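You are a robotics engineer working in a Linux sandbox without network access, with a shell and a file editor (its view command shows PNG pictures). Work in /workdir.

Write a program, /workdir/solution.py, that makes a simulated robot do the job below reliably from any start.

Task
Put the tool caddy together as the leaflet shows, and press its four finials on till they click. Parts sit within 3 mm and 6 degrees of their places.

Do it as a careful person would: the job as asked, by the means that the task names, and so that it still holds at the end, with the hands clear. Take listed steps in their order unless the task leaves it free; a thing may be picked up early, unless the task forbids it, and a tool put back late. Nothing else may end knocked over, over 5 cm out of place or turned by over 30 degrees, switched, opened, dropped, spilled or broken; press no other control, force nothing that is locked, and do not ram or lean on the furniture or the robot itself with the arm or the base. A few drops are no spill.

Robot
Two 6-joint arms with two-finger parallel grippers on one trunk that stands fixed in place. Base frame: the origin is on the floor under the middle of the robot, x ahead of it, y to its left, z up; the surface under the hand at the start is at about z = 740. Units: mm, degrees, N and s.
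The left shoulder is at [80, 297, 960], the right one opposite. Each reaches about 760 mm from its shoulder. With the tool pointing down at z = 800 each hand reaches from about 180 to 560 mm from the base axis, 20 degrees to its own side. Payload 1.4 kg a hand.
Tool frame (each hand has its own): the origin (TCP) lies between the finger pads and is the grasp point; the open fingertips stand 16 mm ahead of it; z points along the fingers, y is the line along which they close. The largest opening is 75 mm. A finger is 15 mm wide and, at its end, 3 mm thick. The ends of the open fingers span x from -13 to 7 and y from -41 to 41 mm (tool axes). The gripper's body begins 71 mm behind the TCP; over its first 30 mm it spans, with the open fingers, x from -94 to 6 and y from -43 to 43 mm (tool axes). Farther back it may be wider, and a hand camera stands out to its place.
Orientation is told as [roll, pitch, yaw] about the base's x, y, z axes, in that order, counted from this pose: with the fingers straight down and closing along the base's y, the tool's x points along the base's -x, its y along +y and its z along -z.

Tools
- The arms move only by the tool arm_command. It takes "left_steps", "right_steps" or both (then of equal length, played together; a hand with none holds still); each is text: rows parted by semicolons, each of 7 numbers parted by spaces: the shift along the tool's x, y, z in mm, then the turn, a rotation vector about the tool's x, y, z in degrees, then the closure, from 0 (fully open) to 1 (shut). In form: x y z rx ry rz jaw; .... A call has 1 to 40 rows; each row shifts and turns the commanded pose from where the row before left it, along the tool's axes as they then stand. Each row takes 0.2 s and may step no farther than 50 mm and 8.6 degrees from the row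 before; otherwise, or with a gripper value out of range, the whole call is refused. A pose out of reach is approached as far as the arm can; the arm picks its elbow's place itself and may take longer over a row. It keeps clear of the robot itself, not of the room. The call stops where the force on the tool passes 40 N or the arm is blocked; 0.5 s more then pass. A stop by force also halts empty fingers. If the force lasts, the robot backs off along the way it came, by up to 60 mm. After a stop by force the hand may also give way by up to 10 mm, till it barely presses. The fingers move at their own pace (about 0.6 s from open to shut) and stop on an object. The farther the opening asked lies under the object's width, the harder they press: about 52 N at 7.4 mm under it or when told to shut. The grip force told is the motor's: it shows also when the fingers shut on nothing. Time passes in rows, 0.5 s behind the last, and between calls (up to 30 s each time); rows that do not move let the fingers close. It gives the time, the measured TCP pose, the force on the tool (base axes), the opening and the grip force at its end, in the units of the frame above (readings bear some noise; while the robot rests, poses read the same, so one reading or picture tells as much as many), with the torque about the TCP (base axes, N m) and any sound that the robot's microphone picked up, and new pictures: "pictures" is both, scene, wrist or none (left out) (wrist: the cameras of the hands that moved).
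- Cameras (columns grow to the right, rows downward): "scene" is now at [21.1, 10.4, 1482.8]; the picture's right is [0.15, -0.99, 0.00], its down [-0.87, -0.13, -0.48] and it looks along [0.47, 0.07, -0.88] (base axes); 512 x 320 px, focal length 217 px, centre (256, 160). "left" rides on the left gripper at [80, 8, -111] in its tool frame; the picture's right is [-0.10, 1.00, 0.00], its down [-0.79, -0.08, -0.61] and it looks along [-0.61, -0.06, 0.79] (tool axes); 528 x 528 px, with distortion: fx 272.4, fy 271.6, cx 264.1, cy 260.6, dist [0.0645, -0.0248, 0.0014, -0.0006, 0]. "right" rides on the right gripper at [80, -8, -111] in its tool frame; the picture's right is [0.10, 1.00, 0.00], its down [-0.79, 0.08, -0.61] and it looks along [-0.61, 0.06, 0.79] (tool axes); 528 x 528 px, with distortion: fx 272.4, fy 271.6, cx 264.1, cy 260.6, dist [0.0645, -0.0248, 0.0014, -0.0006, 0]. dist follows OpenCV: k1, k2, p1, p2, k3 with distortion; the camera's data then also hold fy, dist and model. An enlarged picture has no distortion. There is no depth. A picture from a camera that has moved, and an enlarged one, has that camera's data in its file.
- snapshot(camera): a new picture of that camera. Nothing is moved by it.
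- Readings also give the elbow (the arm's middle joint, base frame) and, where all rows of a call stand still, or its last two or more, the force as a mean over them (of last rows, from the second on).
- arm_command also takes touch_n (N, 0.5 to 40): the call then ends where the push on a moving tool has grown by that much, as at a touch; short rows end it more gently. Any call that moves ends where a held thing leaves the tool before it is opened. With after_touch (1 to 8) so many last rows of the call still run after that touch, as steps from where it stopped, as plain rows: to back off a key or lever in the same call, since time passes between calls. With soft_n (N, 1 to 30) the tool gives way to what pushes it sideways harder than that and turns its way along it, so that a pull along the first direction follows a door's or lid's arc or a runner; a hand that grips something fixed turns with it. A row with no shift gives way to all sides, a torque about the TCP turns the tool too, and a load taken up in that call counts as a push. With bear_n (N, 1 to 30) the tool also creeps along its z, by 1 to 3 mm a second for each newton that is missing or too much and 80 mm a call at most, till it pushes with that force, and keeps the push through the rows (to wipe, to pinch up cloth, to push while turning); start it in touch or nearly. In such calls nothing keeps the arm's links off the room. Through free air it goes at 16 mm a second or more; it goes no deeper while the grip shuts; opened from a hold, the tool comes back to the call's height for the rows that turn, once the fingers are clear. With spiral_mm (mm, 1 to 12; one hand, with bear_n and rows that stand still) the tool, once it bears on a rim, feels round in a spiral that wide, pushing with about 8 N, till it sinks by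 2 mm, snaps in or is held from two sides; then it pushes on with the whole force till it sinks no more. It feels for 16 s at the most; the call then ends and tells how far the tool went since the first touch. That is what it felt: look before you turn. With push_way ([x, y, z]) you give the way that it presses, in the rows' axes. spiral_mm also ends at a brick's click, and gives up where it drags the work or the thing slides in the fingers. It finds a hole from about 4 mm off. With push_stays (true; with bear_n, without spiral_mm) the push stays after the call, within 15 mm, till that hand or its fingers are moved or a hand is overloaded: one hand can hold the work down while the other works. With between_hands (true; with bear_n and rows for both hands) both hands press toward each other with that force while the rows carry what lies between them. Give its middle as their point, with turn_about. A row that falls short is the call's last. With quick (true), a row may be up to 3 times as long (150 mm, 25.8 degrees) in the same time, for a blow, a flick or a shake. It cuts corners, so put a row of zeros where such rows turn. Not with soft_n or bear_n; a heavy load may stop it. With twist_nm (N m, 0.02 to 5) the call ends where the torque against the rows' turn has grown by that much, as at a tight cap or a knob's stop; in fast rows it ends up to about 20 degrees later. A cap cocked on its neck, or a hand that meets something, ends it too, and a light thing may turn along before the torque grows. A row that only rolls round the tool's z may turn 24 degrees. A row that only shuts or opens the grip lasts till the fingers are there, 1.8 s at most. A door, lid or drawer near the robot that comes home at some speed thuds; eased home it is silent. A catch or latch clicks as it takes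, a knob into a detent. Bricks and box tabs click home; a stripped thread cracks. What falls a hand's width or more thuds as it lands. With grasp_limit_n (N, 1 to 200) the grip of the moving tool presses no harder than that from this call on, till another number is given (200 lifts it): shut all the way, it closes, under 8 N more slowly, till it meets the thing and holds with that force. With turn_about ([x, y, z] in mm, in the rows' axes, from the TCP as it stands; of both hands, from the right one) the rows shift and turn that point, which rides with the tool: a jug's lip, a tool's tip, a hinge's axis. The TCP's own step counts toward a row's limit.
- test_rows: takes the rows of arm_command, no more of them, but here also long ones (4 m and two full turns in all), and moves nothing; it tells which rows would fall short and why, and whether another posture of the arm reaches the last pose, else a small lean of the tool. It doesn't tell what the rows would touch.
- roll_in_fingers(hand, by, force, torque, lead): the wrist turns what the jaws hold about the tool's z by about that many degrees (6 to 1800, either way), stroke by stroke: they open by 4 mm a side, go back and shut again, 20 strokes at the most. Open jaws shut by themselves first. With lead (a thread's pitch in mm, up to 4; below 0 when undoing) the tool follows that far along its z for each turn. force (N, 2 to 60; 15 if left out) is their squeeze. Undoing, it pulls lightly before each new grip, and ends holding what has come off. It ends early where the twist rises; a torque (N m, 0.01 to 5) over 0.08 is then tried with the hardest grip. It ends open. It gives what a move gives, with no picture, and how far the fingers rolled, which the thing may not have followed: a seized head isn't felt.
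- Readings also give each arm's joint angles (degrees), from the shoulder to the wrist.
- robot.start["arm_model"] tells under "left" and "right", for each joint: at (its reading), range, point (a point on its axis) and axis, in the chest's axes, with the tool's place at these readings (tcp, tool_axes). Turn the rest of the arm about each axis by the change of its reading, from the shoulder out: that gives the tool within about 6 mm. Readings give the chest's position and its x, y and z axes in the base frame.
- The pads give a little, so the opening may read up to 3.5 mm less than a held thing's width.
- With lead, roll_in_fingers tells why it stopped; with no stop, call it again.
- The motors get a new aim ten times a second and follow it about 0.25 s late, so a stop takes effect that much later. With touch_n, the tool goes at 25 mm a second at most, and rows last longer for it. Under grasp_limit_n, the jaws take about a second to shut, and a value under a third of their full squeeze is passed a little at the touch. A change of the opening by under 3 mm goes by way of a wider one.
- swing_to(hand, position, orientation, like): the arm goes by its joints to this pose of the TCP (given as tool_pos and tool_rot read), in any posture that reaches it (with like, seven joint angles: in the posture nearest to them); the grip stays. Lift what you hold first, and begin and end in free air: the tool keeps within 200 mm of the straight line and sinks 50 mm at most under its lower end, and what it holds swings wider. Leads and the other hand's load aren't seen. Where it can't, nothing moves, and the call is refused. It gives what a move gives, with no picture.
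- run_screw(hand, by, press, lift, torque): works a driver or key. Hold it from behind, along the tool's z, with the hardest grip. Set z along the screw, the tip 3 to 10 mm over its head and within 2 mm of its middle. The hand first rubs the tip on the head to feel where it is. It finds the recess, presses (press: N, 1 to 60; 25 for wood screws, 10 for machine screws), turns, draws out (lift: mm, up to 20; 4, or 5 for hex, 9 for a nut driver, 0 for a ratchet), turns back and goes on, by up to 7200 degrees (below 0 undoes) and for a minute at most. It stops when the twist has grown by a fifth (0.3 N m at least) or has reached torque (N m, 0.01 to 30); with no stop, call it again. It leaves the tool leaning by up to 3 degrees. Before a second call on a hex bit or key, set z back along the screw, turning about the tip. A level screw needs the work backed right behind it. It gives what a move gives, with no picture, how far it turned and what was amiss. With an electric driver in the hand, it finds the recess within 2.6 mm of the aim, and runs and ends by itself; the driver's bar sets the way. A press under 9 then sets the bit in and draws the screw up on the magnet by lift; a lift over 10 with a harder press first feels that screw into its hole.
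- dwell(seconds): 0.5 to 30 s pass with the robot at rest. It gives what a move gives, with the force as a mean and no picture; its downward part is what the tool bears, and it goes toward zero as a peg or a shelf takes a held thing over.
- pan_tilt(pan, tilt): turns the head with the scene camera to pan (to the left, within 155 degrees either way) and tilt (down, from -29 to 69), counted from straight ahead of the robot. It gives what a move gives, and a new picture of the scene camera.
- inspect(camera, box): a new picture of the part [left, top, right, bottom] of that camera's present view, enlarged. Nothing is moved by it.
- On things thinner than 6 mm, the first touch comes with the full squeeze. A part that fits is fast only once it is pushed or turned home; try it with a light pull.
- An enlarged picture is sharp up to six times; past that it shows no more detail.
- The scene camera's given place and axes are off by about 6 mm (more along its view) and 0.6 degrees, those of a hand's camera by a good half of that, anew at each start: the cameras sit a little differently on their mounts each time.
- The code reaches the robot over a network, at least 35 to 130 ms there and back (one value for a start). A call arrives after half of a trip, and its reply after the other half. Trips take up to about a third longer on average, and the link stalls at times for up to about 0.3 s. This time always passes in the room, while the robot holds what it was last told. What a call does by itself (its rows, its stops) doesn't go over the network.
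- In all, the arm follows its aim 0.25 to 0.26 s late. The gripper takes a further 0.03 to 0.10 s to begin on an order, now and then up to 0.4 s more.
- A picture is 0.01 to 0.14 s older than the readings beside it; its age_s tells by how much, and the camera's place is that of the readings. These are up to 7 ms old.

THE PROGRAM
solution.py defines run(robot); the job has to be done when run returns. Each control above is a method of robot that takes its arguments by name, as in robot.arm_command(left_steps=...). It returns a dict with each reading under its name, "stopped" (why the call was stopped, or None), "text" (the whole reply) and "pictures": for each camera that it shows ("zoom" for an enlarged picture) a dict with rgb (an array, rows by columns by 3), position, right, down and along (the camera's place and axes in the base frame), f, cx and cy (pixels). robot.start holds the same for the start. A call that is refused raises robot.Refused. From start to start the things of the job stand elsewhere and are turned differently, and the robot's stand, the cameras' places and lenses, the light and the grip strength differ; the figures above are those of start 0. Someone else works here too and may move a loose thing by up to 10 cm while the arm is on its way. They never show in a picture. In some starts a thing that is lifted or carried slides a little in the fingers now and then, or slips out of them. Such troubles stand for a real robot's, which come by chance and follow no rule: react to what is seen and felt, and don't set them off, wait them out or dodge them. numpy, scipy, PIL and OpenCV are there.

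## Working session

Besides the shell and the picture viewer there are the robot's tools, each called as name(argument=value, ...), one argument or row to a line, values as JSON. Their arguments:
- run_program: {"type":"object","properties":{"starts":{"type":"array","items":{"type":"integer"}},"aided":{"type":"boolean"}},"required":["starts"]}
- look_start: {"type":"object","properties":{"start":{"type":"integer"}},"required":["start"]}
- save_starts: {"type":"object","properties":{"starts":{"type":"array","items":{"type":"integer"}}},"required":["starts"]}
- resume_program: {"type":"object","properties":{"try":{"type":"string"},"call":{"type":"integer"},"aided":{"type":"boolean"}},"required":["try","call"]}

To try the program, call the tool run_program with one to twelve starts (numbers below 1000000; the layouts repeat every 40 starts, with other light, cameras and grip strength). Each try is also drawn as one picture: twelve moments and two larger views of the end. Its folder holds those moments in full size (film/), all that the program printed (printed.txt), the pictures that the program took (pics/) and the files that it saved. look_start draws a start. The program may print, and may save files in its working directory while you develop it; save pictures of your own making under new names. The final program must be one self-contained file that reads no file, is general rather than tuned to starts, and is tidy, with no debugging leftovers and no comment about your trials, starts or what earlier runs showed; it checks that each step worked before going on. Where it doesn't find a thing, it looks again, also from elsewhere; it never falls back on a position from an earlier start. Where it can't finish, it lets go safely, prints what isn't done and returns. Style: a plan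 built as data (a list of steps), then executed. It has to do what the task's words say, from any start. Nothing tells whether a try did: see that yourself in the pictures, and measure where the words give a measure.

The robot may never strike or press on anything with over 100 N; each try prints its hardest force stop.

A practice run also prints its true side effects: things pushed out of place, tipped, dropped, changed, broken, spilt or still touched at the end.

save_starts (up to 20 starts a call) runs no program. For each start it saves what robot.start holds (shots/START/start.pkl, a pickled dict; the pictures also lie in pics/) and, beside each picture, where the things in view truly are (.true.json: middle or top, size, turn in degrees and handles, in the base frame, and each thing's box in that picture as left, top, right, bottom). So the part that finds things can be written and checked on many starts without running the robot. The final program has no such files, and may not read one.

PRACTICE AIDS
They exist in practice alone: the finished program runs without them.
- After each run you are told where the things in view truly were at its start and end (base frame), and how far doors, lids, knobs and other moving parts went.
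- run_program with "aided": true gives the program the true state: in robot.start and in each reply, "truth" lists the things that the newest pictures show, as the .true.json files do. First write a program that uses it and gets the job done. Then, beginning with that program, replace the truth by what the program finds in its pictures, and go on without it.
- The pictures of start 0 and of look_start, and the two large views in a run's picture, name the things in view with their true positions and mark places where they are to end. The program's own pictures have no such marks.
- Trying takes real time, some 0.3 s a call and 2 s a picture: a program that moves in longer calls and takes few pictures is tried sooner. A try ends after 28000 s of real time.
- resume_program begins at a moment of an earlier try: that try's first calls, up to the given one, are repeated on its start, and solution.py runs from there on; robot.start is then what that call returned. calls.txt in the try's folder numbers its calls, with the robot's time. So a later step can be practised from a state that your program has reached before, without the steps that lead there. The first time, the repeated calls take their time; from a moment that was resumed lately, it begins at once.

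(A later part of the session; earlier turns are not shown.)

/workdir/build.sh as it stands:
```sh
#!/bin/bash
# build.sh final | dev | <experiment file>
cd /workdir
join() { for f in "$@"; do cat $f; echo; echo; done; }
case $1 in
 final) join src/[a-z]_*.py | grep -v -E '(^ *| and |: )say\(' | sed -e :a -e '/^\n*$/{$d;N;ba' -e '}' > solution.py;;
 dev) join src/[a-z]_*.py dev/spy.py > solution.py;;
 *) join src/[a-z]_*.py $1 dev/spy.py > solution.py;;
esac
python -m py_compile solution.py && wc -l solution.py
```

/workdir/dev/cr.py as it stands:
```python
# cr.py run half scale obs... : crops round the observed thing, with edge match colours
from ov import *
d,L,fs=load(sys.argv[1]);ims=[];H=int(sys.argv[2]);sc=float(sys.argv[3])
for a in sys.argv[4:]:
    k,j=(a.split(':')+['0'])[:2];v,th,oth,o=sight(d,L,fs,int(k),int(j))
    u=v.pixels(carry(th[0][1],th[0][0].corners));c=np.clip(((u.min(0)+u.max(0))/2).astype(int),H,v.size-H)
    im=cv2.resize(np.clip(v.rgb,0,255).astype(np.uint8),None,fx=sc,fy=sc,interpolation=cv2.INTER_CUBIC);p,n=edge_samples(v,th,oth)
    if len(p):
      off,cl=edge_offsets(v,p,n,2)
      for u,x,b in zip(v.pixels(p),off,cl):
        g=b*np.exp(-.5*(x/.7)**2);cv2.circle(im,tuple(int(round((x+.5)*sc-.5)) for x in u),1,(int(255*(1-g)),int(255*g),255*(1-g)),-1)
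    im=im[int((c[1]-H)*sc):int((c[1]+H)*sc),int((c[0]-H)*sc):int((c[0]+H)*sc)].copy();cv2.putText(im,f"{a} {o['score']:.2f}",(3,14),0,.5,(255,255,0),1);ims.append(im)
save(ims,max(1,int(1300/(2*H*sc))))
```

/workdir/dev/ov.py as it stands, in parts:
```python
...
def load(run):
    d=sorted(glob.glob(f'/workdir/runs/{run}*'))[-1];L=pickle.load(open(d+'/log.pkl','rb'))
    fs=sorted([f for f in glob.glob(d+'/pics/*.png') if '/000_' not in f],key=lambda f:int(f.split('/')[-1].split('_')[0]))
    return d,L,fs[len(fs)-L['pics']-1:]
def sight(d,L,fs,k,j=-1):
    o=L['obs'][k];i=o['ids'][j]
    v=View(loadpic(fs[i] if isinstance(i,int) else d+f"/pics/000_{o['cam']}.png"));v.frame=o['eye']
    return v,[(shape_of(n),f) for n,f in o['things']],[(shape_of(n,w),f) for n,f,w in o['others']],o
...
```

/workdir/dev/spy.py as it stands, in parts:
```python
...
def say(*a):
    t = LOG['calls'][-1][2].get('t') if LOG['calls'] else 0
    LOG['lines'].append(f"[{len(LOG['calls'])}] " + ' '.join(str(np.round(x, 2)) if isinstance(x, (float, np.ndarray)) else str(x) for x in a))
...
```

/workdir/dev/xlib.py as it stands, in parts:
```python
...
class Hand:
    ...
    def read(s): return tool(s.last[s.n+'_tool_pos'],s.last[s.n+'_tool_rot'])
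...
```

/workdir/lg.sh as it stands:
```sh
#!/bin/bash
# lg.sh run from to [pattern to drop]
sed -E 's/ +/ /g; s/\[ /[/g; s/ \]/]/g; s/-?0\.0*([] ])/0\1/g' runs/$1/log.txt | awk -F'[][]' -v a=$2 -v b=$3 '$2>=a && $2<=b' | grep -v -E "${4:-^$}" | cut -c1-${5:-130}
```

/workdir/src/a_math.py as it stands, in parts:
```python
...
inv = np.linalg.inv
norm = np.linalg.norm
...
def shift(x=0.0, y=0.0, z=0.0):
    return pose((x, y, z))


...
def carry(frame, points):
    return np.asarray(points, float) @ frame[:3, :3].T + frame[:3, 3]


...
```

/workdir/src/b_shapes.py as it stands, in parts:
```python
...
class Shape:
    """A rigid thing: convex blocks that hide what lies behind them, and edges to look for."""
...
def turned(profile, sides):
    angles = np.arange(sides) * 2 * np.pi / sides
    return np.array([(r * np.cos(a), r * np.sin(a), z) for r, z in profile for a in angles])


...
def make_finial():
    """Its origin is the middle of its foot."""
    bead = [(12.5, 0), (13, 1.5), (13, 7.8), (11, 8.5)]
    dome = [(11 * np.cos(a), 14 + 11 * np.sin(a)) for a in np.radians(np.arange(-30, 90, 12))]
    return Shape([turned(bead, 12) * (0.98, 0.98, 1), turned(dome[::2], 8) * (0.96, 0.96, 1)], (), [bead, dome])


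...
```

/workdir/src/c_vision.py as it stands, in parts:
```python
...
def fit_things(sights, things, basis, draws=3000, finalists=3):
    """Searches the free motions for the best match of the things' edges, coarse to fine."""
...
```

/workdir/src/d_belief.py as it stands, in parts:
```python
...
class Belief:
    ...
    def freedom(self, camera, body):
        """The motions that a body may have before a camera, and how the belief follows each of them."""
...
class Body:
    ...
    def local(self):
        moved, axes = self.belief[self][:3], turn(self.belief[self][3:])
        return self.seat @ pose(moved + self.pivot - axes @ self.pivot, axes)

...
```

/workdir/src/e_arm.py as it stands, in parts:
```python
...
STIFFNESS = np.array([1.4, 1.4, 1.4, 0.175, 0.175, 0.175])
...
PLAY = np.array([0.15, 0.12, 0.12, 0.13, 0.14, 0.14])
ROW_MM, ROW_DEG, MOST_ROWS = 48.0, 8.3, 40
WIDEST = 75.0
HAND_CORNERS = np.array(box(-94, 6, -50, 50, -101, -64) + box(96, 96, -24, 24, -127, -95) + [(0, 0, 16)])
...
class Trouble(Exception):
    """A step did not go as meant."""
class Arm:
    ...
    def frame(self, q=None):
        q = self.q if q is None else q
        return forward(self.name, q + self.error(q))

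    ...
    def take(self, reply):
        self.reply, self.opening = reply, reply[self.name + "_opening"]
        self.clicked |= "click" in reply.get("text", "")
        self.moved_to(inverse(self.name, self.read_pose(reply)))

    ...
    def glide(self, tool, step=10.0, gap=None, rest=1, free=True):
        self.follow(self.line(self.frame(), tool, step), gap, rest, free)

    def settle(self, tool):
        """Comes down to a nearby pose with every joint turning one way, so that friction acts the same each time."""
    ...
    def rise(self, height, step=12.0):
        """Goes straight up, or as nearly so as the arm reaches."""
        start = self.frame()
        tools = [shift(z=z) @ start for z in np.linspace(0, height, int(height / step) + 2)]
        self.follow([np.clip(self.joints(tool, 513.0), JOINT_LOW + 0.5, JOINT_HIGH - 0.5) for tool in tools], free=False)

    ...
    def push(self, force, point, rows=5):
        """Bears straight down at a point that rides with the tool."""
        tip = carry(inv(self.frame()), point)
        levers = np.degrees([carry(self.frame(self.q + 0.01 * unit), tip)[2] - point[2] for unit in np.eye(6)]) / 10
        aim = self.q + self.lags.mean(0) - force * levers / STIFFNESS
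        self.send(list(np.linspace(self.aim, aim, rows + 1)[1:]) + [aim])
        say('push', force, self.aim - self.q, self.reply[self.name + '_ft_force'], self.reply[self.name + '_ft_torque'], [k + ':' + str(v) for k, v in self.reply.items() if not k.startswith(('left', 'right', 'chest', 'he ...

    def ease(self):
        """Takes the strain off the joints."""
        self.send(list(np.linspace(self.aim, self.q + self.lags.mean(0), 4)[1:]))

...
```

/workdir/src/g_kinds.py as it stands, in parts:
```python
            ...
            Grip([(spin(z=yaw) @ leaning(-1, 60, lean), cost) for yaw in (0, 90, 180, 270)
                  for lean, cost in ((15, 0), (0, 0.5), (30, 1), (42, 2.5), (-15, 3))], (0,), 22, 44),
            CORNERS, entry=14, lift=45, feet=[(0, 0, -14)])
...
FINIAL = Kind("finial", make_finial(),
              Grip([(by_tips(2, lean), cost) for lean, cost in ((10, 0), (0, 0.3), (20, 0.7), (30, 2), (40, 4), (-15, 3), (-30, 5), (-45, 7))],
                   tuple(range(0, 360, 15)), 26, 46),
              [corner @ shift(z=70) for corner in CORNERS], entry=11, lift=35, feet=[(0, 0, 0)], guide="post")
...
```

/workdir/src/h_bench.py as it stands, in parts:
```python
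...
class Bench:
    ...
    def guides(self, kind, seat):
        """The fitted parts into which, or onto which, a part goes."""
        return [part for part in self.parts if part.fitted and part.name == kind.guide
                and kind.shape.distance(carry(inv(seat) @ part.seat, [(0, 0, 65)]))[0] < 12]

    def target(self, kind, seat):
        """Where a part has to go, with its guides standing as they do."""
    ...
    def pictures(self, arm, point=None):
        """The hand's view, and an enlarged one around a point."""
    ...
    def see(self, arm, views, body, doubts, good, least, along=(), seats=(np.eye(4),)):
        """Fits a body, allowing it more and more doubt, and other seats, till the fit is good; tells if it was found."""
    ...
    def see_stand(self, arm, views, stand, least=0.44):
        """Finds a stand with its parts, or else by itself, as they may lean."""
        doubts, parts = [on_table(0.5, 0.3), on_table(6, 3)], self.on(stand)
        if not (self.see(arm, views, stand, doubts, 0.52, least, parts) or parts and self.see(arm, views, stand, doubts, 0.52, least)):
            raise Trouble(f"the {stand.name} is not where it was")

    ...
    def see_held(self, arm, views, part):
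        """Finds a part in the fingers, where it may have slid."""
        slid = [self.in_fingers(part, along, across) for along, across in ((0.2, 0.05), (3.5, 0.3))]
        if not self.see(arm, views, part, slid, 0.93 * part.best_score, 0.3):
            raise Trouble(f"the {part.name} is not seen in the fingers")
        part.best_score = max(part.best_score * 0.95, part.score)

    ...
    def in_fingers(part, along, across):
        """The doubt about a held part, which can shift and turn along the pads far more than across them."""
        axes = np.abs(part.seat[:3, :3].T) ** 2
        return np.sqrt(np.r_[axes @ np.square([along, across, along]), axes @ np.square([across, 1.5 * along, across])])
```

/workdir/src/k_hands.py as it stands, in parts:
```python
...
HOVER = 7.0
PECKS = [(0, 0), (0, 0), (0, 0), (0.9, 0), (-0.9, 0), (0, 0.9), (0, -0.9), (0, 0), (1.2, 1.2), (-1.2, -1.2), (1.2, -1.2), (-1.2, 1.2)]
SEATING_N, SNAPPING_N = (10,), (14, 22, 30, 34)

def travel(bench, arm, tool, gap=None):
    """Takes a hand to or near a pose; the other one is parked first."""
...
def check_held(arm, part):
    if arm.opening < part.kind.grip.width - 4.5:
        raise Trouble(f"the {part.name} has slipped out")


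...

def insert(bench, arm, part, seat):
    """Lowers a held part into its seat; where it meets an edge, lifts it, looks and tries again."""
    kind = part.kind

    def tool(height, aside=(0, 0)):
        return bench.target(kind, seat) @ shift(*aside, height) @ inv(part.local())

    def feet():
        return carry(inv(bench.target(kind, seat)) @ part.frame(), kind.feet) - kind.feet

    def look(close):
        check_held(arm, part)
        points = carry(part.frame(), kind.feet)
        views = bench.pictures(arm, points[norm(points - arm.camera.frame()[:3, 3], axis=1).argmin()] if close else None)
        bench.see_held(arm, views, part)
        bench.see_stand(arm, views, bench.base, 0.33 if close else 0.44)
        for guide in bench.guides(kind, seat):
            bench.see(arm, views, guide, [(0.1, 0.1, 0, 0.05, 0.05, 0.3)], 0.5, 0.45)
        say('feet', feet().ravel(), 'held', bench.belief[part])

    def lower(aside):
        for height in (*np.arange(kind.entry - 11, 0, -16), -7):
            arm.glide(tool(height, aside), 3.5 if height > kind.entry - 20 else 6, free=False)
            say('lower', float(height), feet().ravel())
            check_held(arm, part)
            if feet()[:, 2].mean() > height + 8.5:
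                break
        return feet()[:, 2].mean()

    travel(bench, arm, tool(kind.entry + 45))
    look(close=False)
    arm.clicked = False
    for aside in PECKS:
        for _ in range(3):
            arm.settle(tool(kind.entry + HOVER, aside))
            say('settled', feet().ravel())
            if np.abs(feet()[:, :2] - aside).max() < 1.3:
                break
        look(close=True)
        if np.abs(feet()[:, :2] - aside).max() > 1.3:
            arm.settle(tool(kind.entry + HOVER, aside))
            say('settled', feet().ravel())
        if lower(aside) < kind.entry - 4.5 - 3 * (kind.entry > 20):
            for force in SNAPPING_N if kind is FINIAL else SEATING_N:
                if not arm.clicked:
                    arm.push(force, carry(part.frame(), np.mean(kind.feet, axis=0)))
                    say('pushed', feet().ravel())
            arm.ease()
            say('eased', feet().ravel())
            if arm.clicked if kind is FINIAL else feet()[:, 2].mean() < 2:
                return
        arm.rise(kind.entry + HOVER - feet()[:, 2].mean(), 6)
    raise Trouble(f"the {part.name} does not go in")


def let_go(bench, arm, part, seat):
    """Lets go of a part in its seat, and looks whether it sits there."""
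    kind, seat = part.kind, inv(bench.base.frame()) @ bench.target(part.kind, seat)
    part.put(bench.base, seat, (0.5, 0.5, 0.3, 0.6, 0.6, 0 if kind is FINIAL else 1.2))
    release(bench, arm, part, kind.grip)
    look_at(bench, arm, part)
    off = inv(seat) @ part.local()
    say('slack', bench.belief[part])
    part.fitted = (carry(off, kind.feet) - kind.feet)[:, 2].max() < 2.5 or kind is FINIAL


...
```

```bash
cd /workdir/dev && grep -E 'finial' ../runs/018_start0/log.txt | grep obs | cut -c1-140; python cr.py 018_start0 70 3 50 51 52 55:0 && cp ../pics/m.png ../pics/m1.png; python cr.py 018_start0 200 1.5 55:1 56:1
```

```text
[114] obs47 right finial s=0.56 n=70 chi=0.1 [8.3 3.4 0.2] [ 0. -0. -0.] 0.5s
[114] obs48 right finial s=0.56 n=70 chi=0.1 [8.3 3.4 0.2] [ 0.  0. -0.] 0.4s
[116] obs49 right finial s=0.51 n=118 chi=0.8 [ 0.2 -0.4 -0.2] [ 0. -0.  0.] 0.3s
[116] obs50 right finial s=0.51 n=118 chi=0.3 [ 0.2 -0.4 -0.2] [ 0. -0.  0.] 0.4s
[123] obs51 right finial s=0.50 n=134 chi=0.8 [0.9 0.1 0.4] [ 0.  -0.3 -0. ] 0.4s
[123] obs52 right finial s=0.65 n=127 chi=0.5 [ 2.3  0.3 -0.6] [  0.3 -15.    0. ] 0.5s
[128] obs55 right finial s=0.55 n=482 chi=1.5 [0.1 0.  0.6] [0.5 0.7 0. ] 0.6s
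[128] obs56 right finial s=0.56 n=482 chi=1.7 [0.1 0.  0.6] [0.9 0.8 0. ] 1.0s
[148] obs62 right finial s=0.13 n=122 chi=0.4 [-0.  0.  0.] [-0. -0. -0.] 0.4s
[148] obs63 right finial s=0.43 n=111 chi=0.9 [-1. -0.  1.] [ 0.1 -2.7  0. ] 0.4s
```

View /workdir/pics/m1.png

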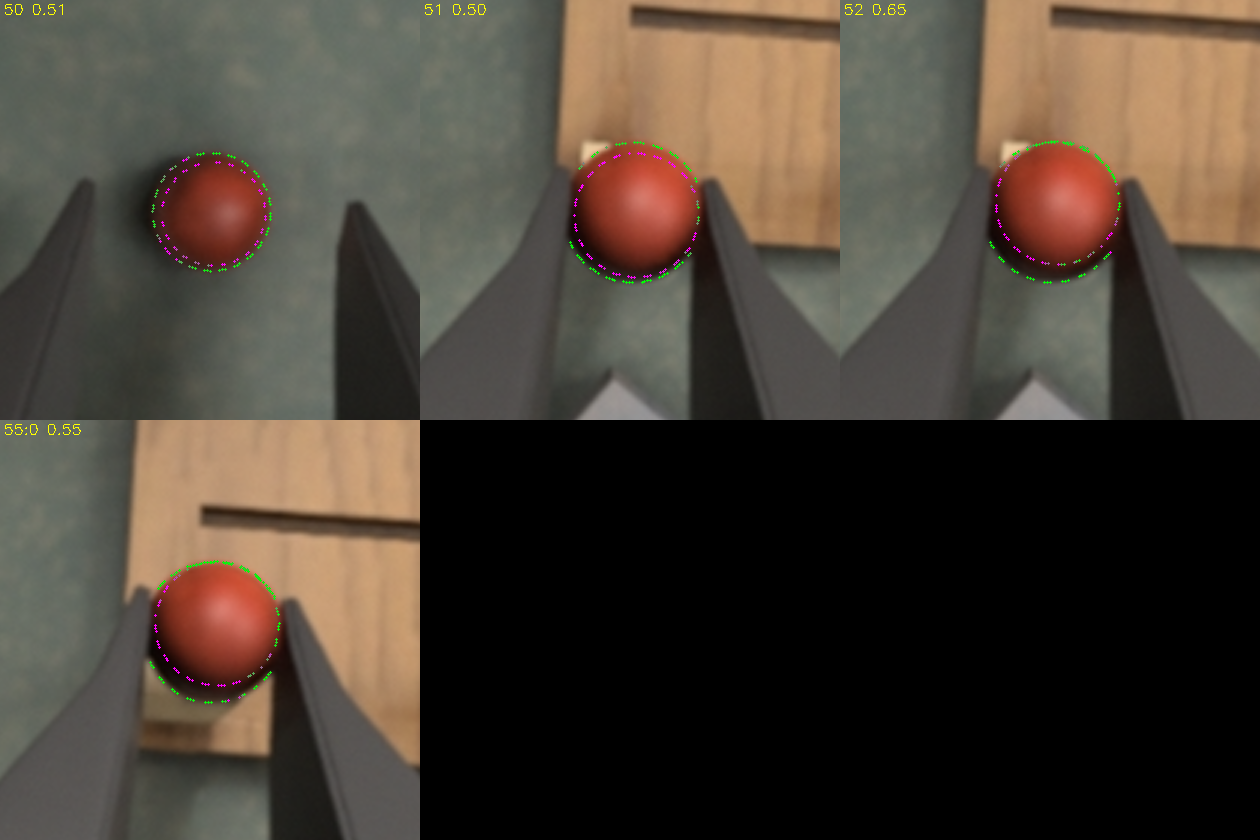

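View /workdir/pics/m.png

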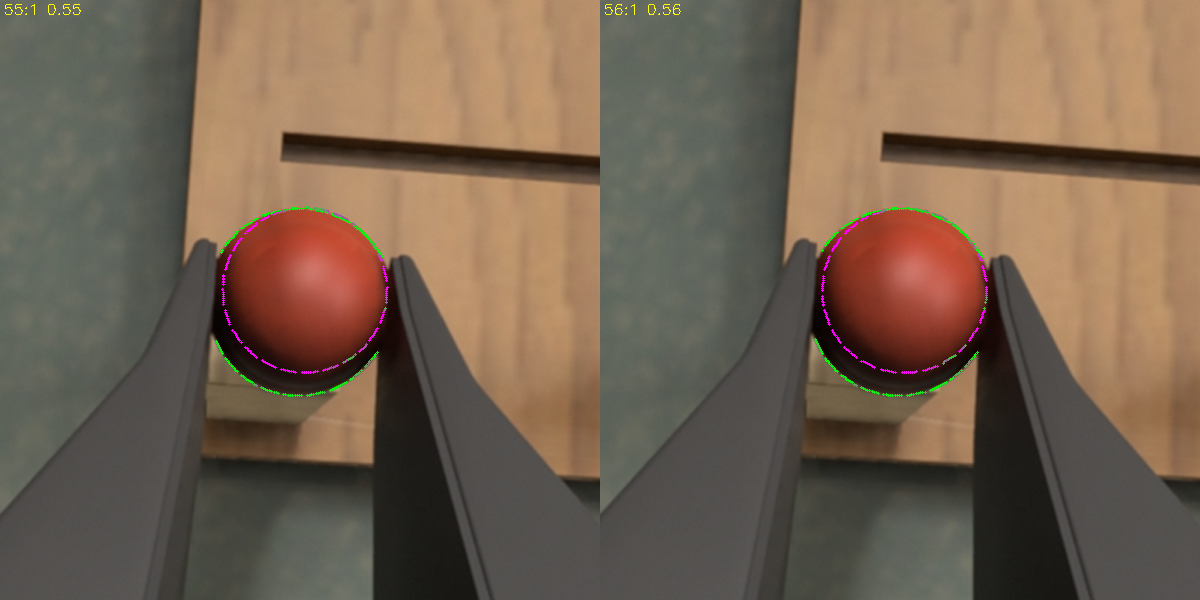

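```bash
cd /workdir && tail -qn1 runs/01[5-8]*/printed.txt; for r in runs/018*; do tail -n1 $r/calls.txt | cut -c1-80; done; cat dev/t13.py dev/lib.py | head -70; nproc; uptime
```

```text
real 11 s, calls 9
real 10 s, calls 9
real 10 s, calls 9
real 9 s, calls 9
real 11 s, calls 9
real 11 s, calls 9
real 10 s, calls 9
real 10 s, calls 9
real 11 s, calls 9
real 12 s, calls 9
real 925 s, calls 233
real 2156 s, calls 505
real 225 s, calls 95
real 585 s, calls 153
real 999 s, calls 272
153 320.1 s arm_command
272 521.1 s arm_command
from ov import *
rs=np.random.default_rng(1)
for run in sys.argv[1:]:
  d,L,fs=load(run);seen=set();t0=time.time();n=0;out=[]
  for k,o in enumerate(L['obs']):
    name=o['things'][0][0];key=(name,tuple(o['ids']))
    if key in seen or name not in('base','post rack','panel rack') or o['cam']=='head': continue
    seen.add(key);n+=1
    if n%5: continue
    sights=[]
    for j in range(len(o['ids'])):
        v,th,oth,_=sight(d,L,fs,k,j);sights.append((v,oth))
    P=th[0][1];f=refine(sights,th,freedom(P,(1,1,1),(.3,.3,.3)),np.zeros(6),(2,2));w=[]
    for r in (25,50):
        a=rs.uniform(0,6.3);M=shift(r*np.cos(a),r*np.sin(a))
        g=fit_things(sights,[(s,M@T) for s,T in th],freedom(M@P,(6,6,1),(.3,.3,3)),2500);w.append(f"{g.score:.2f}"+('*' if norm((g.motion@M@P-P)[:3,3])<3 else ''))
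    out.append(f"{name[:3]}{len(th)} {o['score']:.2f}>{f.score:.2f}/{f.count} ({' '.join(w)});")
  print(*out)
import glob,pickle,time,json,sys
for _f in sorted(glob.glob('/workdir/src/[a-y]_*.py')): exec(compile(open(_f).read(),_f,'exec'))
np.set_printoptions(precision=2,suppress=True,linewidth=170)
def overlay(view,things,others=(),scale=2,col=(255,255,0),img=None,crop=None):
    if img is None: img=cv2.resize(np.clip(view.rgb,0,255).astype(np.uint8),None,fx=scale,fy=scale,interpolation=cv2.INTER_CUBIC)
    p,n=edge_samples(view,things,others)
    for u in view.pixels(p): cv2.circle(img,tuple(int(round(((a+.5)*scale-.5)*16)) for a in u),10,col,-1,cv2.LINE_AA,4)
    return img
def save(imgs,cols=3,path='/workdir/pics/m.png',scale=1):
    imgs=[cv2.resize(i,None,fx=scale,fy=scale,interpolation=cv2.INTER_AREA) if scale!=1 else i for i in imgs]
    h=max(i.shape[0] for i in imgs);w=max(i.shape[1] for i in imgs);cols=min(cols,len(imgs))
    W=np.zeros((h*((len(imgs)+cols-1)//cols),w*cols,3),np.uint8)
    for k,i in enumerate(imgs): W[k//cols*h:k//cols*h+i.shape[0],k%cols*w:k%cols*w+i.shape[1]]=i
    cv2.imwrite(path,W[...,::-1])
def loadpic(path):
    p=json.load(open(path[:-4]+'.json'));p['rgb']=cv2.imread(path)[...,::-1].copy();return p
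def truepose(t,z): return flat(t['centre'][0],t['centre'][1],z,t['yaw'])
def fit_params(make,p0,data,iters=6,reaches=(4,3,3,2,2,2),verbose=True):
    """data: list of [views(list of (view,others)), pose, basis]; joint fit of shape parameters and poses"""
    names=list(p0);p=np.array([p0[k] for k in names],float)
    am=[np.zeros(d[2].shape[1]) for d in data]
    for reach in reaches:
        sh=make(**dict(zip(names,p)))
        dE=[(make(**dict(zip(names,p+np.eye(len(p))[k]*.01))).edges-sh.edges)/.01 for k in range(len(p))]
        H=np.eye(len(p))*.3;g=np.zeros(len(p));sc=[];res=[]
        for i,(sights,T,basis) in enumerate(data):
            f=refine(sights,[(sh,T)],basis,am[i],(reach,reach))
            if not f.count: continue
            am[i]=f.amounts;P=f.motion@T;sc.append(f.score)
            A=[];Bm=[];o=[];w=[]
            for v,others in sights:
                pts,n=edge_samples(v,[(sh,P)],others)
                if not len(pts): continue
                loc=carry(inv(P),pts);a=sh.edges[:,0];d=sh.edges[:,1]-a
                s=np.clip(((loc[:,None]-a)*d).sum(2)/(d*d).sum(1),0,1);dist=norm(a+s[...,None]*d-loc[:,None],axis=2);e=dist.argmin(1);s=s[np.arange(len(e)),e][:,None]
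                ok=dist.min(1)<1e-3
                off,cl=edge_offsets(v,pts,n,reach)
                A.append(np.array([((v.pixels(pts+.01*((D[e,0]*(1-s)+D[e,1]*s)@P[:3,:3].T))-v.pixels(pts))*n).sum(1)*100*ok for D in dE]).T)
                Bm.append(pixel_rates(v,pts,n,basis));o.append(off);w.append(cl/(1+(off/(reach/3))**2)**2)
            A,Bm,o,w=map(np.concatenate,(A,Bm,o,w))
            HB=Bm.T@(Bm*w[:,None])+np.eye(Bm.shape[1]);HAB=A.T@(Bm*w[:,None])
            H+=A.T@(A*w[:,None])-HAB@np.linalg.solve(HB,HAB.T);g+=A.T@(w*o)-HAB@np.linalg.solve(HB,Bm.T@(w*o)-am[i]*.5);res.append(o[w>.3])
        p=p+np.linalg.solve(H,g)
    if verbose: print({k:round(float(v),2) for k,v in zip(names,p)},'sd',np.sqrt(np.diag(inv(H)))*.5,'score',np.round(np.mean(sc),3),'rms',np.concatenate(res).std().round(3))
    return dict(zip(names,p)),[motions((d[2]@a)[None])[0]@d[1] for d,a in zip(data,am)]
2
 19:33:03 up  3:41,  0 users,  load average: 0.05, 0.07, 0.19
```

```bash
cd /workdir/dev && cat > t14.py <<'E'
from ov import *
d,L,fs=load('018_start0')
bead = [(12.5, 0), (13, 1.5), (13, 7.8), (11, 8.5)]
for R,zc in ((11,14),(11.5,13.5),(12,13)):
  dome = [(R * np.cos(a), zc + R * np.sin(a)) for a in np.radians(np.arange(-30, 90, 12))]
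  sh=Shape([turned(bead, 12) * (0.98, 0.98, 1), turned(dome[::2], 8) * (0.96, 0.96, 1)], (), [bead+dome])
  for k in (47,50,51):
    sights=[]
    for j in range(len(L['obs'][k]['ids'])):
        v,th,oth,o=sight(d,L,fs,k,j);sights.append((v,oth))
    P=th[0][1];f=fit_things(sights,[(sh,P)],freedom(P,(2,2,1),(0,0,0)))
    print(R,k,round(o['score'],2),round(f.score,2),f.count,(f.motion@P-P)[:3,3])
E
python t14.py; cd ..; python - <<'E'
import pickle
L=pickle.load(open('runs/018_start0/log.pkl','rb'))
print(L['calls'][132][2]['text'][-400:]); print(L['calls'][133][2]['text'][:300])
E
```

```text
11 47 0.56 0.74 47 [-0.02 -0.02  0.06]
11 50 0.51 0.77 72 [ 0.02 -0.   -0.18]
11 51 0.5 0.92 62 [-0.01  0.01  0.14]
11.5 47 0.56 0.74 47 [-0.02 -0.02  0.06]
11.5 50 0.51 0.77 72 [ 0.02 -0.   -0.18]
11.5 51 0.5 0.92 62 [-0.01  0.01  0.14]
12 47 0.56 0.73 48 [-0.01  0.    0.06]
12 50 0.51 0.77 72 [ 0.02 -0.   -0.18]
12 51 0.5 0.88 63 [-0.01  0.    0.11]
.9, 28.3]
right_ft_torque: [0.15, 0.12, 0.01]
right_opening: 23.7
right_gripper_force: 51.8
right_joint angles: [19.7, 47.0, 0.0, 90.5, 47.2, 45.6, 78.3]
right_elbow: [260.3, -232.9, 1142.2]
right joints allow a turn about the tool's z of: [30.0, -200.0]
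chest position: [-0.1, 0.0, 960.0]
chest axes: [[1.0, 0.0, 0.0004], [0.0, 1.0, 0.0], [-0.0004, 0.0, 1.0]]
head pan, tilt: [0.1, 62.1]
heard: snap
t: 278.3
left_tool_pos: [225.3, 387.3, 1010.5]
left_tool_rot: [-2.0, 2.2, 38.1]
left_ft_force: [0.1, -0.2, 0.2]
left_ft_torque: [-0.04, 0.0, -0.01]
left_opening: 44.0
left_gripper_force: 0.2
left_joint angles: [-31.4, -7.0, 0.0, 104.7, 84.3, 87.8, 6.7]
left_elbow: [49.9, 296.1, 1220.5]
right_tool_po
```

```bash
cd /workdir && python - <<'E'
import re
def sub(f,a,b):
    s=open(f).read(); assert s.count(a)==1,(f,a,s.count(a)); open(f,'w').write(s.replace(a,b))
sub('src/b_shapes.py',"(), [bead, dome])","(), [bead + dome])")
sub('src/e_arm.py','''self.clicked |= "click" in reply.get("text", "")''','''self.clicked |= any(sound in str(reply.get("heard")) for sound in ("snap", "click"))''')
sub('src/e_arm.py','''        start = self.frame()
        tools = [shift(z=z) @ start for z in np.linspace(0, height, int(height / step) + 2)]''','''        start, height = self.frame(), max(height, 0.0)
        tools = [shift(z=z) @ start for z in np.linspace(0, height, int(height / step) + 2)]''')
sub('src/e_arm.py',"aim = self.q + self.lags.mean(0) - force * levers / STIFFNESS","force = min(force, MOST_STRAIN / np.abs(levers / STIFFNESS).max())\n        aim = self.q + self.lags.mean(0) - force * levers / STIFFNESS")
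sub('src/e_arm.py',"ROW_MM, ROW_DEG, MOST_ROWS = 48.0, 8.3, 40","ROW_MM, ROW_DEG, MOST_ROWS = 48.0, 8.3, 40\nMOST_STRAIN = 25.0")
sub('src/g_kinds.py',"((15, 0), (0, 0.5), (30, 1), (42, 2.5), (-15, 3))","((15, 0), (0, 0.5), (30, 1.5), (42, 5.5), (-15, 3))")
sub('src/g_kinds.py',"((10, 0), (0, 0.3), (20, 0.7), (30, 2), (40, 4), (-15, 3), (-30, 5), (-45, 7))","((10, 0), (0, 0.3), (20, 0.7), (30, 2), (40, 5), (-15, 3), (-30, 9), (-45, 11))")
sub('src/h_bench.py','''        """The doubt about a held part, which can shift and turn along the pads far more than across them."""
        axes = np.abs(part.seat[:3, :3].T) ** 2
        return np.sqrt(np.r_[axes @ np.square([along, across, along]), axes @ np.square([across, 1.5 * along, across])])''','''        """The doubt about a held part, which can shift and turn along the pads far more than across them."""
        axes, roll = part.seat[:3, :3].T ** 2, across if part.kind is FINIAL else 1.5 * along
        return np.sqrt(np.r_[axes @ np.square([along, across, along]), axes @ np.square([across, roll, across])])''')
sub('src/k_hands.py','''PECKS = [(0, 0), (0, 0), (0, 0), (0.9, 0), (-0.9, 0), (0, 0.9), (0, -0.9), (0, 0), (1.2, 1.2), (-1.2, -1.2), (1.2, -1.2), (-1.2, 1.2)]
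SEATING_N, SNAPPING_N = (10,), (14, 22, 30, 34)''','''# Each peck: how far aside to aim, and how far to trust the height at which the last one met an edge.
PECKS = [((0, 0), 0), ((0, 0), 1), ((0, 0), 1), ((0, 0), 0), ((1, 0), 0.5), ((-1, 0), 0.5), ((0, 1), 0.5), ((0, -1), 0.5),
         ((1.5, 1.5), 1), ((-1.5, -1.5), 1), ((1.5, -1.5), 1), ((-1.5, 1.5), 1)]
SEATING_N, SNAPPING_N = (10,), (14, 22, 28, 33, 37)''')
s=open('src/k_hands.py').read()
a=s.index('def insert(');b=s.index('def let_go(')
s=s[:a]+'''def insert(bench, arm, part, seat):
    """Lowers a held part into its seat; where it meets an edge, lifts it, looks and tries again."""
    kind = part.kind

    def tool(height, aside=(0, 0)):
        return bench.target(kind, seat) @ shift(*aside, height) @ inv(part.local())

    def feet():
        return carry(inv(bench.target(kind, seat)) @ part.frame(), kind.feet) - kind.feet

    def look(close):
        check_held(arm, part)
        points = carry(part.frame(), kind.feet)
        views = bench.pictures(arm, points[norm(points - arm.camera.frame()[:3, 3], axis=1).argmin()] if close else None)
        bench.see_held(arm, views, part)
        bench.see_stand(arm, views, bench.base, 0.33 if close else 0.44)
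        for guide in bench.guides(kind, seat):
            bench.see(arm, views, guide, [(0.1, 0.1, 0, 0.05, 0.05, 0.3)], 0.5, 0.45)
        say('feet', feet().ravel(), 'held', bench.belief[part])

    def line_up(aside, tries):
        for _ in range(tries):
            if np.abs(feet()[:, :2] - aside).max() < 1.3 and abs(feet()[:, 2].mean() - kind.entry - HOVER) < 4:
                break
            arm.settle(tool(kind.entry + HOVER, aside))
            say('settled', feet().ravel())

    def lower(aside):
        for height in (*np.arange(kind.entry - 11, 0, -16), -7):
            arm.glide(tool(height, aside), 3.5 if height > kind.entry - 20 else 6, free=False)
            say('lower', float(height), feet().ravel())
            check_held(arm, part)
            if feet()[:, 2].mean() > height + 8.5:
                break
        return feet()[:, 2].mean()

    def press():
        with contextlib.suppress(Trouble):
            for force in SNAPPING_N if kind is FINIAL else SEATING_N:
                if not arm.clicked:
                    arm.push(force, carry(part.frame(), np.mean(kind.feet, axis=0)))
                    say('pushed', feet().ravel(), arm.opening)
        arm.ease()
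        say('eased', feet().ravel())
        return arm.clicked if kind is FINIAL else feet()[:, 2].mean() < 3.5

    def sight_error(height):
        """A camera errs mostly along its line of sight, and the height of a touch on the edge tells how much."""
        eye = carry(inv(bench.target(kind, seat)), arm.camera.frame()[:3, 3])
        sight, error = np.mean(feet() + kind.feet, axis=0) - eye, height - kind.entry + 1
        return sight[:2] / sight[2] * error * (abs(error) < 5)

    travel(bench, arm, tool(kind.entry + 45))
    look(close=False)
    arm.clicked, correction = False, np.zeros(2)
    for aside, trust in PECKS:
        aside = aside + trust * correction
        arm.settle(tool(kind.entry + HOVER, aside))
        say('settled', aside, feet().ravel())
        line_up(aside, 2)
        look(close=True)
        line_up(aside, 2)
        height = lower(aside)
        if height < kind.entry - 4.5 - 3 * (kind.entry > 20) and press():
            return
        correction = sight_error(height)
        say('MISS', kind.name, correction)
        arm.rise(kind.entry + HOVER - feet()[:, 2].mean(), 6)
    raise Trouble(f"the {part.name} does not go in")


'''+s[b:]
open('src/k_hands.py','w').write(s)
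E
./build.sh dev
```

```text
1824 solution.py
```

run_program(
  starts=[0,3,18,19],
)

```text
start 0: the program ran to its end; ended at 1773 s after 784 calls; force stops 0; side effects: cd side0 is still touched; picture: runs/019_start0/film.png
truly, at the start (base frame, mm): caddy base middle [406.0, 79.0, 748.0], turned -66.0 degrees; grooved post middle [449.0, -109.0, 793.0], turned -102.0 degrees; grooved post middle [437.0, -165.0, 793.0], turned 168.0 degrees; grooved post middle [424.0, -222.0, 793.0], turned -12.0 degrees; grooved post middle [412.0, -279.0, 793.0], turned -102.0 degrees; cross divider middle [285.0, 377.0, 777.0], turned -101.0 degrees; short panel middle [367.0, 361.0, 781.0], turned -101.0 degrees; long panel middle [450.0, 346.0, 781.0], turned -101.0 degrees; cross divider middle [326.0, 369.0, 777.0], turned -101.0 degrees; short panel middle [409.0, 354.0, 781.0], turned -101.0 degrees; long panel middle [491.0, 338.0, 781.0], turned -101.0 degrees; handle board middle [533.0, 331.0, 807.0], turned -101.0 degrees; turned finial middle [561.0, 34.0, 753.0], turned -20.0 degrees; turned finial middle [245.0, 214.0, 753.0], turned -156.0 degrees; turned finial middle [251.0, -160.0, 753.0], turned 30.0 degrees; turned finial middle [249.0, -79.0, 753.0], turned -6.0 degrees
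truly, at the end (base frame, mm): caddy base middle [422.0, 44.0, 748.0], turned -79.0 degrees; grooved post middle [458.0, 136.0, 789.0], turned -169.0 degrees; grooved post middle [491.0, -27.0, 789.0], turned 102.0 degrees; grooved post middle [387.0, -48.0, 789.0], turned 12.0 degrees; grooved post middle [354.0, 114.0, 789.0], turned -79.0 degrees; cross divider middle [422.0, 45.0, 764.0], turned -169.0 degrees; short panel middle [366.0, 362.0, 781.0], turned -100.0 degrees; long panel middle [483.0, 38.0, 855.0], turned 99.0 degrees; cross divider middle [429.0, 7.0, 780.0], turned -169.0 degrees; short panel middle [407.0, 354.0, 781.0], turned -100.0 degrees; long panel middle [490.0, 339.0, 781.0], turned -100.0 degrees; handle board middle [531.0, 331.0, 807.0], turned -100.0 degrees; turned finial middle [561.0, 34.0, 753.0], turned -20.0 degrees; turned finial middle [245.0, 214.0, 753.0], turned -156.0 degrees; turned finial middle [251.0, -160.0, 753.0], turned 30.0 degrees; turned finial middle [249.0, -79.0, 753.0], turned -6.0 degrees
Trouble: the long panel does not go in.
Trouble: the long panel does not go in.
Trouble: the long panel does not go in.
Trouble: the base is not where it was.
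Trouble: the base is not where it was.
Trouble: the long panel does not go in.
Not done: slide the two long panels between the posts; slide the two short panels between the posts; set the handle board into the dividers; press the four finials on; put the racks back; take the hands away
real 4241 s, calls 784

start 3: the program ran to its end; ended at 454 s after 240 calls; force stops 0; side effects: none; picture: runs/019_start3/film.png
truly, at the start (base frame, mm): caddy base middle [520.0, 26.0, 748.0], turned 34.0 degrees; grooved post middle [595.0, -219.0, 793.0], turned -108.0 degrees; grooved post middle [576.0, -274.0, 793.0], turned 162.0 degrees; grooved post middle [540.0, -384.0, 793.0], turned -108.0 degrees; cross divider middle [489.0, 234.0, 777.0], turned -84.0 degrees; short panel middle [572.0, 243.0, 781.0], turned -84.0 degrees; long panel middle [656.0, 252.0, 781.0], turned -84.0 degrees; cross divider middle [531.0, 238.0, 777.0], turned -84.0 degrees; short panel middle [614.0, 248.0, 781.0], turned -84.0 degrees; long panel middle [698.0, 257.0, 781.0], turned -84.0 degrees; handle board middle [739.0, 262.0, 807.0], turned -84.0 degrees; turned finial middle [456.0, -185.0, 753.0], turned 145.0 degrees; turned finial middle [518.0, -460.0, 753.0], turned 86.0 degrees; turned finial middle [389.0, -134.0, 753.0], turned 75.0 degrees; turned finial middle [459.0, -454.0, 753.0], turned -146.0 degrees; post rack middle [567.0, -302.0, 750.0], turned -108.0 degrees
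truly, at the end (base frame, mm): caddy base middle [396.0, 2.0, 748.0], turned 95.0 degrees; grooved post middle [595.0, -219.0, 793.0], turned -108.0 degrees; grooved post middle [576.0, -274.0, 793.0], turned 162.0 degrees; grooved post middle [558.0, -329.0, 793.0], turned -18.0 degrees; grooved post middle [540.0, -384.0, 793.0], turned -108.0 degrees; cross divider middle [489.0, 234.0, 777.0], turned -84.0 degrees; short panel middle [572.0, 243.0, 781.0], turned -84.0 degrees; long panel middle [656.0, 252.0, 781.0], turned -84.0 degrees; cross divider middle [531.0, 238.0, 777.0], turned -84.0 degrees; short panel middle [614.0, 248.0, 781.0], turned -84.0 degrees; long panel middle [698.0, 257.0, 781.0], turned -84.0 degrees; handle board middle [739.0, 262.0, 807.0], turned -84.0 degrees; turned finial middle [456.0, -185.0, 753.0], turned 145.0 degrees; turned finial middle [518.0, -460.0, 753.0], turned 86.0 degrees; turned finial middle [375.0, -179.0, 753.0], turned 104.0 degrees; turned finial middle [459.0, -454.0, 753.0], turned -146.0 degrees
Trouble: the fingers did not get round the post.
Trouble: the fingers did not get round the post.
Trouble: the fingers did not get round the post.
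Trouble: the fingers did not get round the post.
Trouble: the fingers did not get round the post.
Trouble: the fingers did not get round the post.
Not done: stand the four posts in the base; set the two dividers into their slots; slide the two long panels between the posts; slide the two short panels between the posts; set the handle board into the dividers; press the four finials on; put the racks back; take the hands away
real 602 s, calls 240

start 18: the program ran to its end; ended at 1040 s after 490 calls; force stops 0; side effects: none; picture: runs/019_start18/film.png
truly, at the start (base frame, mm): caddy base middle [363.0, 55.0, 748.0], turned 145.0 degrees; grooved post middle [271.0, -196.0, 793.0], turned -61.0 degrees; grooved post middle [299.0, -247.0, 793.0], turned -151.0 degrees; grooved post middle [327.0, -298.0, 793.0], turned 29.0 degrees; grooved post middle [355.0, -349.0, 793.0], turned -61.0 degrees; cross divider middle [297.0, 327.0, 777.0], turned -99.0 degrees; short panel middle [381.0, 314.0, 781.0], turned -99.0 degrees; long panel middle [464.0, 302.0, 781.0], turned -99.0 degrees; cross divider middle [339.0, 321.0, 777.0], turned -99.0 degrees; short panel middle [422.0, 308.0, 781.0], turned -99.0 degrees; long panel middle [505.0, 295.0, 781.0], turned -99.0 degrees; handle board middle [547.0, 289.0, 807.0], turned -99.0 degrees; turned finial middle [203.0, -126.0, 753.0], turned -92.0 degrees; turned finial middle [360.0, -127.0, 753.0], turned 8.0 degrees; turned finial middle [520.0, -263.0, 753.0], turned 62.0 degrees; post rack middle [313.0, -272.0, 750.0], turned -61.0 degrees
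truly, at the end (base frame, mm): caddy base middle [363.0, 55.0, 748.0], turned 145.0 degrees; grooved post middle [326.0, 146.0, 789.0], turned -125.0 degrees; grooved post middle [265.0, 60.0, 789.0], turned -35.0 degrees; grooved post middle [462.0, 50.0, 789.0], turned 145.0 degrees; grooved post middle [400.0, -36.0, 789.0], turned 54.0 degrees; cross divider middle [340.0, 72.0, 780.0], turned 55.0 degrees; short panel middle [431.0, 7.0, 791.0], turned 54.0 degrees; long panel middle [332.0, 12.0, 791.0], turned 145.0 degrees; cross divider middle [386.0, 39.0, 780.0], turned 55.0 degrees; short panel middle [295.0, 104.0, 791.0], turned 55.0 degrees; long panel middle [394.0, 99.0, 791.0], turned 145.0 degrees; handle board middle [363.0, 56.0, 817.0], turned 145.0 degrees; turned finial middle [265.0, 60.0, 839.0], turned -103.0 degrees; turned finial middle [462.0, 50.0, 839.0], turned 77.0 degrees; turned finial middle [400.0, -36.0, 839.0], turned 78.0 degrees; post rack middle [311.0, -274.0, 750.0], turned -61.0 degrees
Trouble: a finial is not to be seen.
Trouble: a finial is not to be seen.
Trouble: a finial is not to be seen.
Trouble: a finial is not to be seen.
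Trouble: a finial is not to be seen.
Trouble: a finial is not to be seen.
Not done: press the four finials on; put the racks back; take the hands away
real 1787 s, calls 490

start 19: the program ran to its end; ended at 332 s after 175 calls; force stops 0; side effects: none; picture: runs/019_start19/film.png
truly, at the start (base frame, mm): caddy base middle [281.0, 77.0, 748.0], turned -64.0 degrees; grooved post middle [382.0, -124.0, 793.0], turned -77.0 degrees; grooved post middle [395.0, -181.0, 793.0], turned -167.0 degrees; grooved post middle [407.0, -237.0, 793.0], turned 13.0 degrees; grooved post middle [420.0, -294.0, 793.0], turned -77.0 degrees; cross divider middle [176.0, 304.0, 777.0], turned -77.0 degrees; short panel middle [258.0, 323.0, 781.0], turned -77.0 degrees; long panel middle [340.0, 341.0, 781.0], turned -77.0 degrees; cross divider middle [217.0, 313.0, 777.0], turned -77.0 degrees; short panel middle [299.0, 332.0, 781.0], turned -77.0 degrees; long panel middle [381.0, 351.0, 781.0], turned -77.0 degrees; handle board middle [422.0, 360.0, 807.0], turned -77.0 degrees; turned finial middle [501.0, -172.0, 753.0], turned 179.0 degrees; turned finial middle [247.0, -231.0, 753.0], turned -179.0 degrees; turned finial middle [296.0, -134.0, 753.0], turned -149.0 degrees; turned finial middle [343.0, -387.0, 753.0], turned 17.0 degrees
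truly, at the end (base frame, mm): caddy base middle [345.0, 75.0, 748.0], turned -64.0 degrees; grooved post middle [357.0, 173.0, 789.0], turned -154.0 degrees; grooved post middle [261.0, 127.0, 789.0], turned -64.0 degrees; grooved post middle [429.0, 24.0, 789.0], turned 116.0 degrees; grooved post middle [333.0, -23.0, 789.0], turned 26.0 degrees; cross divider middle [176.0, 304.0, 777.0], turned -77.0 degrees; short panel middle [258.0, 323.0, 781.0], turned -77.0 degrees; long panel middle [340.0, 341.0, 781.0], turned -77.0 degrees; cross divider middle [217.0, 313.0, 777.0], turned -77.0 degrees; short panel middle [299.0, 332.0, 781.0], turned -77.0 degrees; long panel middle [381.0, 351.0, 781.0], turned -77.0 degrees; handle board middle [422.0, 360.0, 807.0], turned -77.0 degrees; turned finial middle [501.0, -172.0, 753.0], turned 179.0 degrees; turned finial middle [247.0, -231.0, 753.0], turned -179.0 degrees; turned finial middle [296.0, -134.0, 753.0], turned -149.0 degrees; turned finial middle [343.0, -387.0, 753.0], turned 17.0 degrees
Trouble: a divider or its seat is out of reach.
Trouble: a divider or its seat is out of reach.
Trouble: a divider or its seat is out of reach.
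Trouble: a divider or its seat is out of reach.
Trouble: a divider or its seat is out of reach.
Trouble: a divider or its seat is out of reach.
Not done: set the two dividers into their slots; slide the two long panels between the posts; slide the two short panels between the posts; set the handle board into the dividers; press the four finials on; put the racks back; take the hands away
real 566 s, calls 175
```

```bash
cd /workdir; ./lg.sh 019_start0 105 230 'obs[0-9]|File|\^|^ |settled|haul|push ' 150 | head -70
```

```text
[108] feet [-2.95 0.59 20.33] held [0.16 -1.06 0.79 -0.45 -0.21 0.05]
[110] lower 3.0 [0.75 -0.24 2.28]
[111] lower -7.0 [1. -0.29 0.01]
[112] pushed [0.68 -2.18 -0.61] 21.2
[113] eased [0.04 -0.64 0.4]
[119] slack [-0.13 0.27 -0.04 0.26 -0.07 0.58]
[119] JOB divider 12.55 left [332.77 366.47 746.] [14. 0 44.] lean 12.0 [-28. 0 -7.]
[123] pre-grasp [-0.57 2. 2.28]
[124] down [1.14 1.2 0.09] [-0.16 0.43 0.07]
[126] opening 5.2
[130] feet [-1.48 -4.9 54.25 -1.49 -5.08 54.93] held [0.76 -0.09 0.34 0.09 -0.36 0.21]
[135] feet [2.09 -2.62 15.71 2.09 -3.33 16.17] held [0.76 -0.19 0.31 -0.1 -0.37 0.16]
[137] lower -7.0 [0.08 0.42 -0.95 0.08 0.37 -0.77]
[138] pushed [0.99 1.26 -1.19 0.99 1.45 -1.01] 5.2
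[139] eased [1.68 0.54 -0.6 1.67 0.84 -0.57]
[145] slack [0.1 0.4 -0.09 -0.14 0.58 -0.32]
[145] JOB divider 12.57 left [298.5 373.72 746.] [14. 0 44.] lean 12.0 [28. 0 -7.]
[149] pre-grasp [-0.48 2.42 2.34]
[150] down [1.06 2.35 1.3] [-0.25 0.33 -0.2]
[152] opening 5.1
[156] feet [0.65 -1.78 53.35 0.65 -1.82 53.5] held [0.82 -0.21 0.41 -0.01 -0.08 0.09]
[161] feet [0.74 -0.13 13.62 0.74 -0.18 13.52] held [0.85 -0.24 0.28 -0.1 0.01 0.12]
[162] lower -7.0 [0.61 -0.74 -0.98 0.61 -0.68 -1.09]
[163] pushed [0.75 0.48 -0.8 0.75 0.4 -0.9] 5.1
[164] eased [0.77 -0.72 -0.21 0.77 -0.7 -0.47]
[170] slack [-0.35 -0.73 -0.16 -0.35 0.31 -0.39]
[170] JOB long panel 11.38 left [463.6 336.58 746.] [-10 0 52.] lean 12.0 [0 -53. 0]
[174] pre-grasp [-1.45 0.55 -0.52]
[175] down [-0.44 1.87 0.63] [-0.27 0.03 0.01]
[177] opening 5.2
[182] feet [0.04 0.86 114.53 -0.05 0.66 119.75] held [-0.82 0.39 1.27 -0.69 -1.93 0.05]
[187] feet [0.98 4.99 84.08 0.98 4.94 85.06] held [-1.56 0.47 1.59 -0.78 -1.59 -0.12]
[190] lower 59.0 [0.27 0.2 65.09 0.26 0.53 66.81]
[191] lower 43.0 [0.96 -0.49 62.75 0.94 -0.71 64.74]
[191] MISS long panel [0 0]
[197] feet [-1.15 -0.35 72.52 -1.24 1.01 77.55] held [-0.97 1. 1.47 -1.27 -4.09 0.2]
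[198] lower 59.0 [-1.16 0.86 55.84 -1.17 0.69 55.06]
[199] lower 43.0 [-0.58 -0.16 42.23 -0.58 0.18 42.16]
[200] lower 27.0 [0.49 -0.32 25.88 0.49 0.27 26.14]
[201] lower 11.0 [0.66 -0.01 14.14 0.66 0.28 14.11]
[202] lower -7.0 [-1.06 -0.16 11.39 -1.06 0.23 10.82]
[203] pushed [-2.02 0.17 11.8 -2.02 0.84 10.69] 5.2
[204] eased [-1.58 0.99 12.3 -1.58 1.94 11.73]
[204] MISS long panel [0 0]
[210] feet [-2.18 -0.3 71.05 -2.18 0.04 71.21] held [-1.06 1. 1.12 -1.31 -4.53 0.14]
[213] lower 59.0 [0.96 -0.73 57.48 0.96 -0.47 57.12]
[214] lower 43.0 [-0.33 1.28 43.06 -0.33 1.83 43.31]
[215] lower 27.0 [1.32 0.16 25.35 1.32 -0.68 25.57]
[216] lower 11.0 [-1.61 1.73 12.26 -1.61 1.98 12.19]
[217] lower -7.0 [-0.33 0.22 11.04 -0.33 -0.1 11.24]
[218] pushed [-1.15 0.55 11.06 -1.15 0.24 10.98] 5.2
[219] eased [-0.43 1.32 11.98 -0.43 1.03 12.16]
[219] MISS long panel [0 0]
[225] feet [-0.32 -0.38 73.23 -0.33 -0.23 75.06] held [-0.94 1.03 1.6 -1.35 -5.61 0.13]
[226] lower 59.0 [0.1 0.66 58.06 0.1 1.1 58.8]
[227] lower 43.0 [-0.8 -0.31 42.49 -0.8 0.44 42.63]
[228] lower 27.0 [-0.74 1.02 27.05 -0.74 0.98 27.17]
[229] lower 11.0 [-0.77 0.5 14.07 -0.77 0.7 13.67]
[230] lower -7.0 [-1.61 0.57 11.83 -1.61 1.11 11.16]
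```

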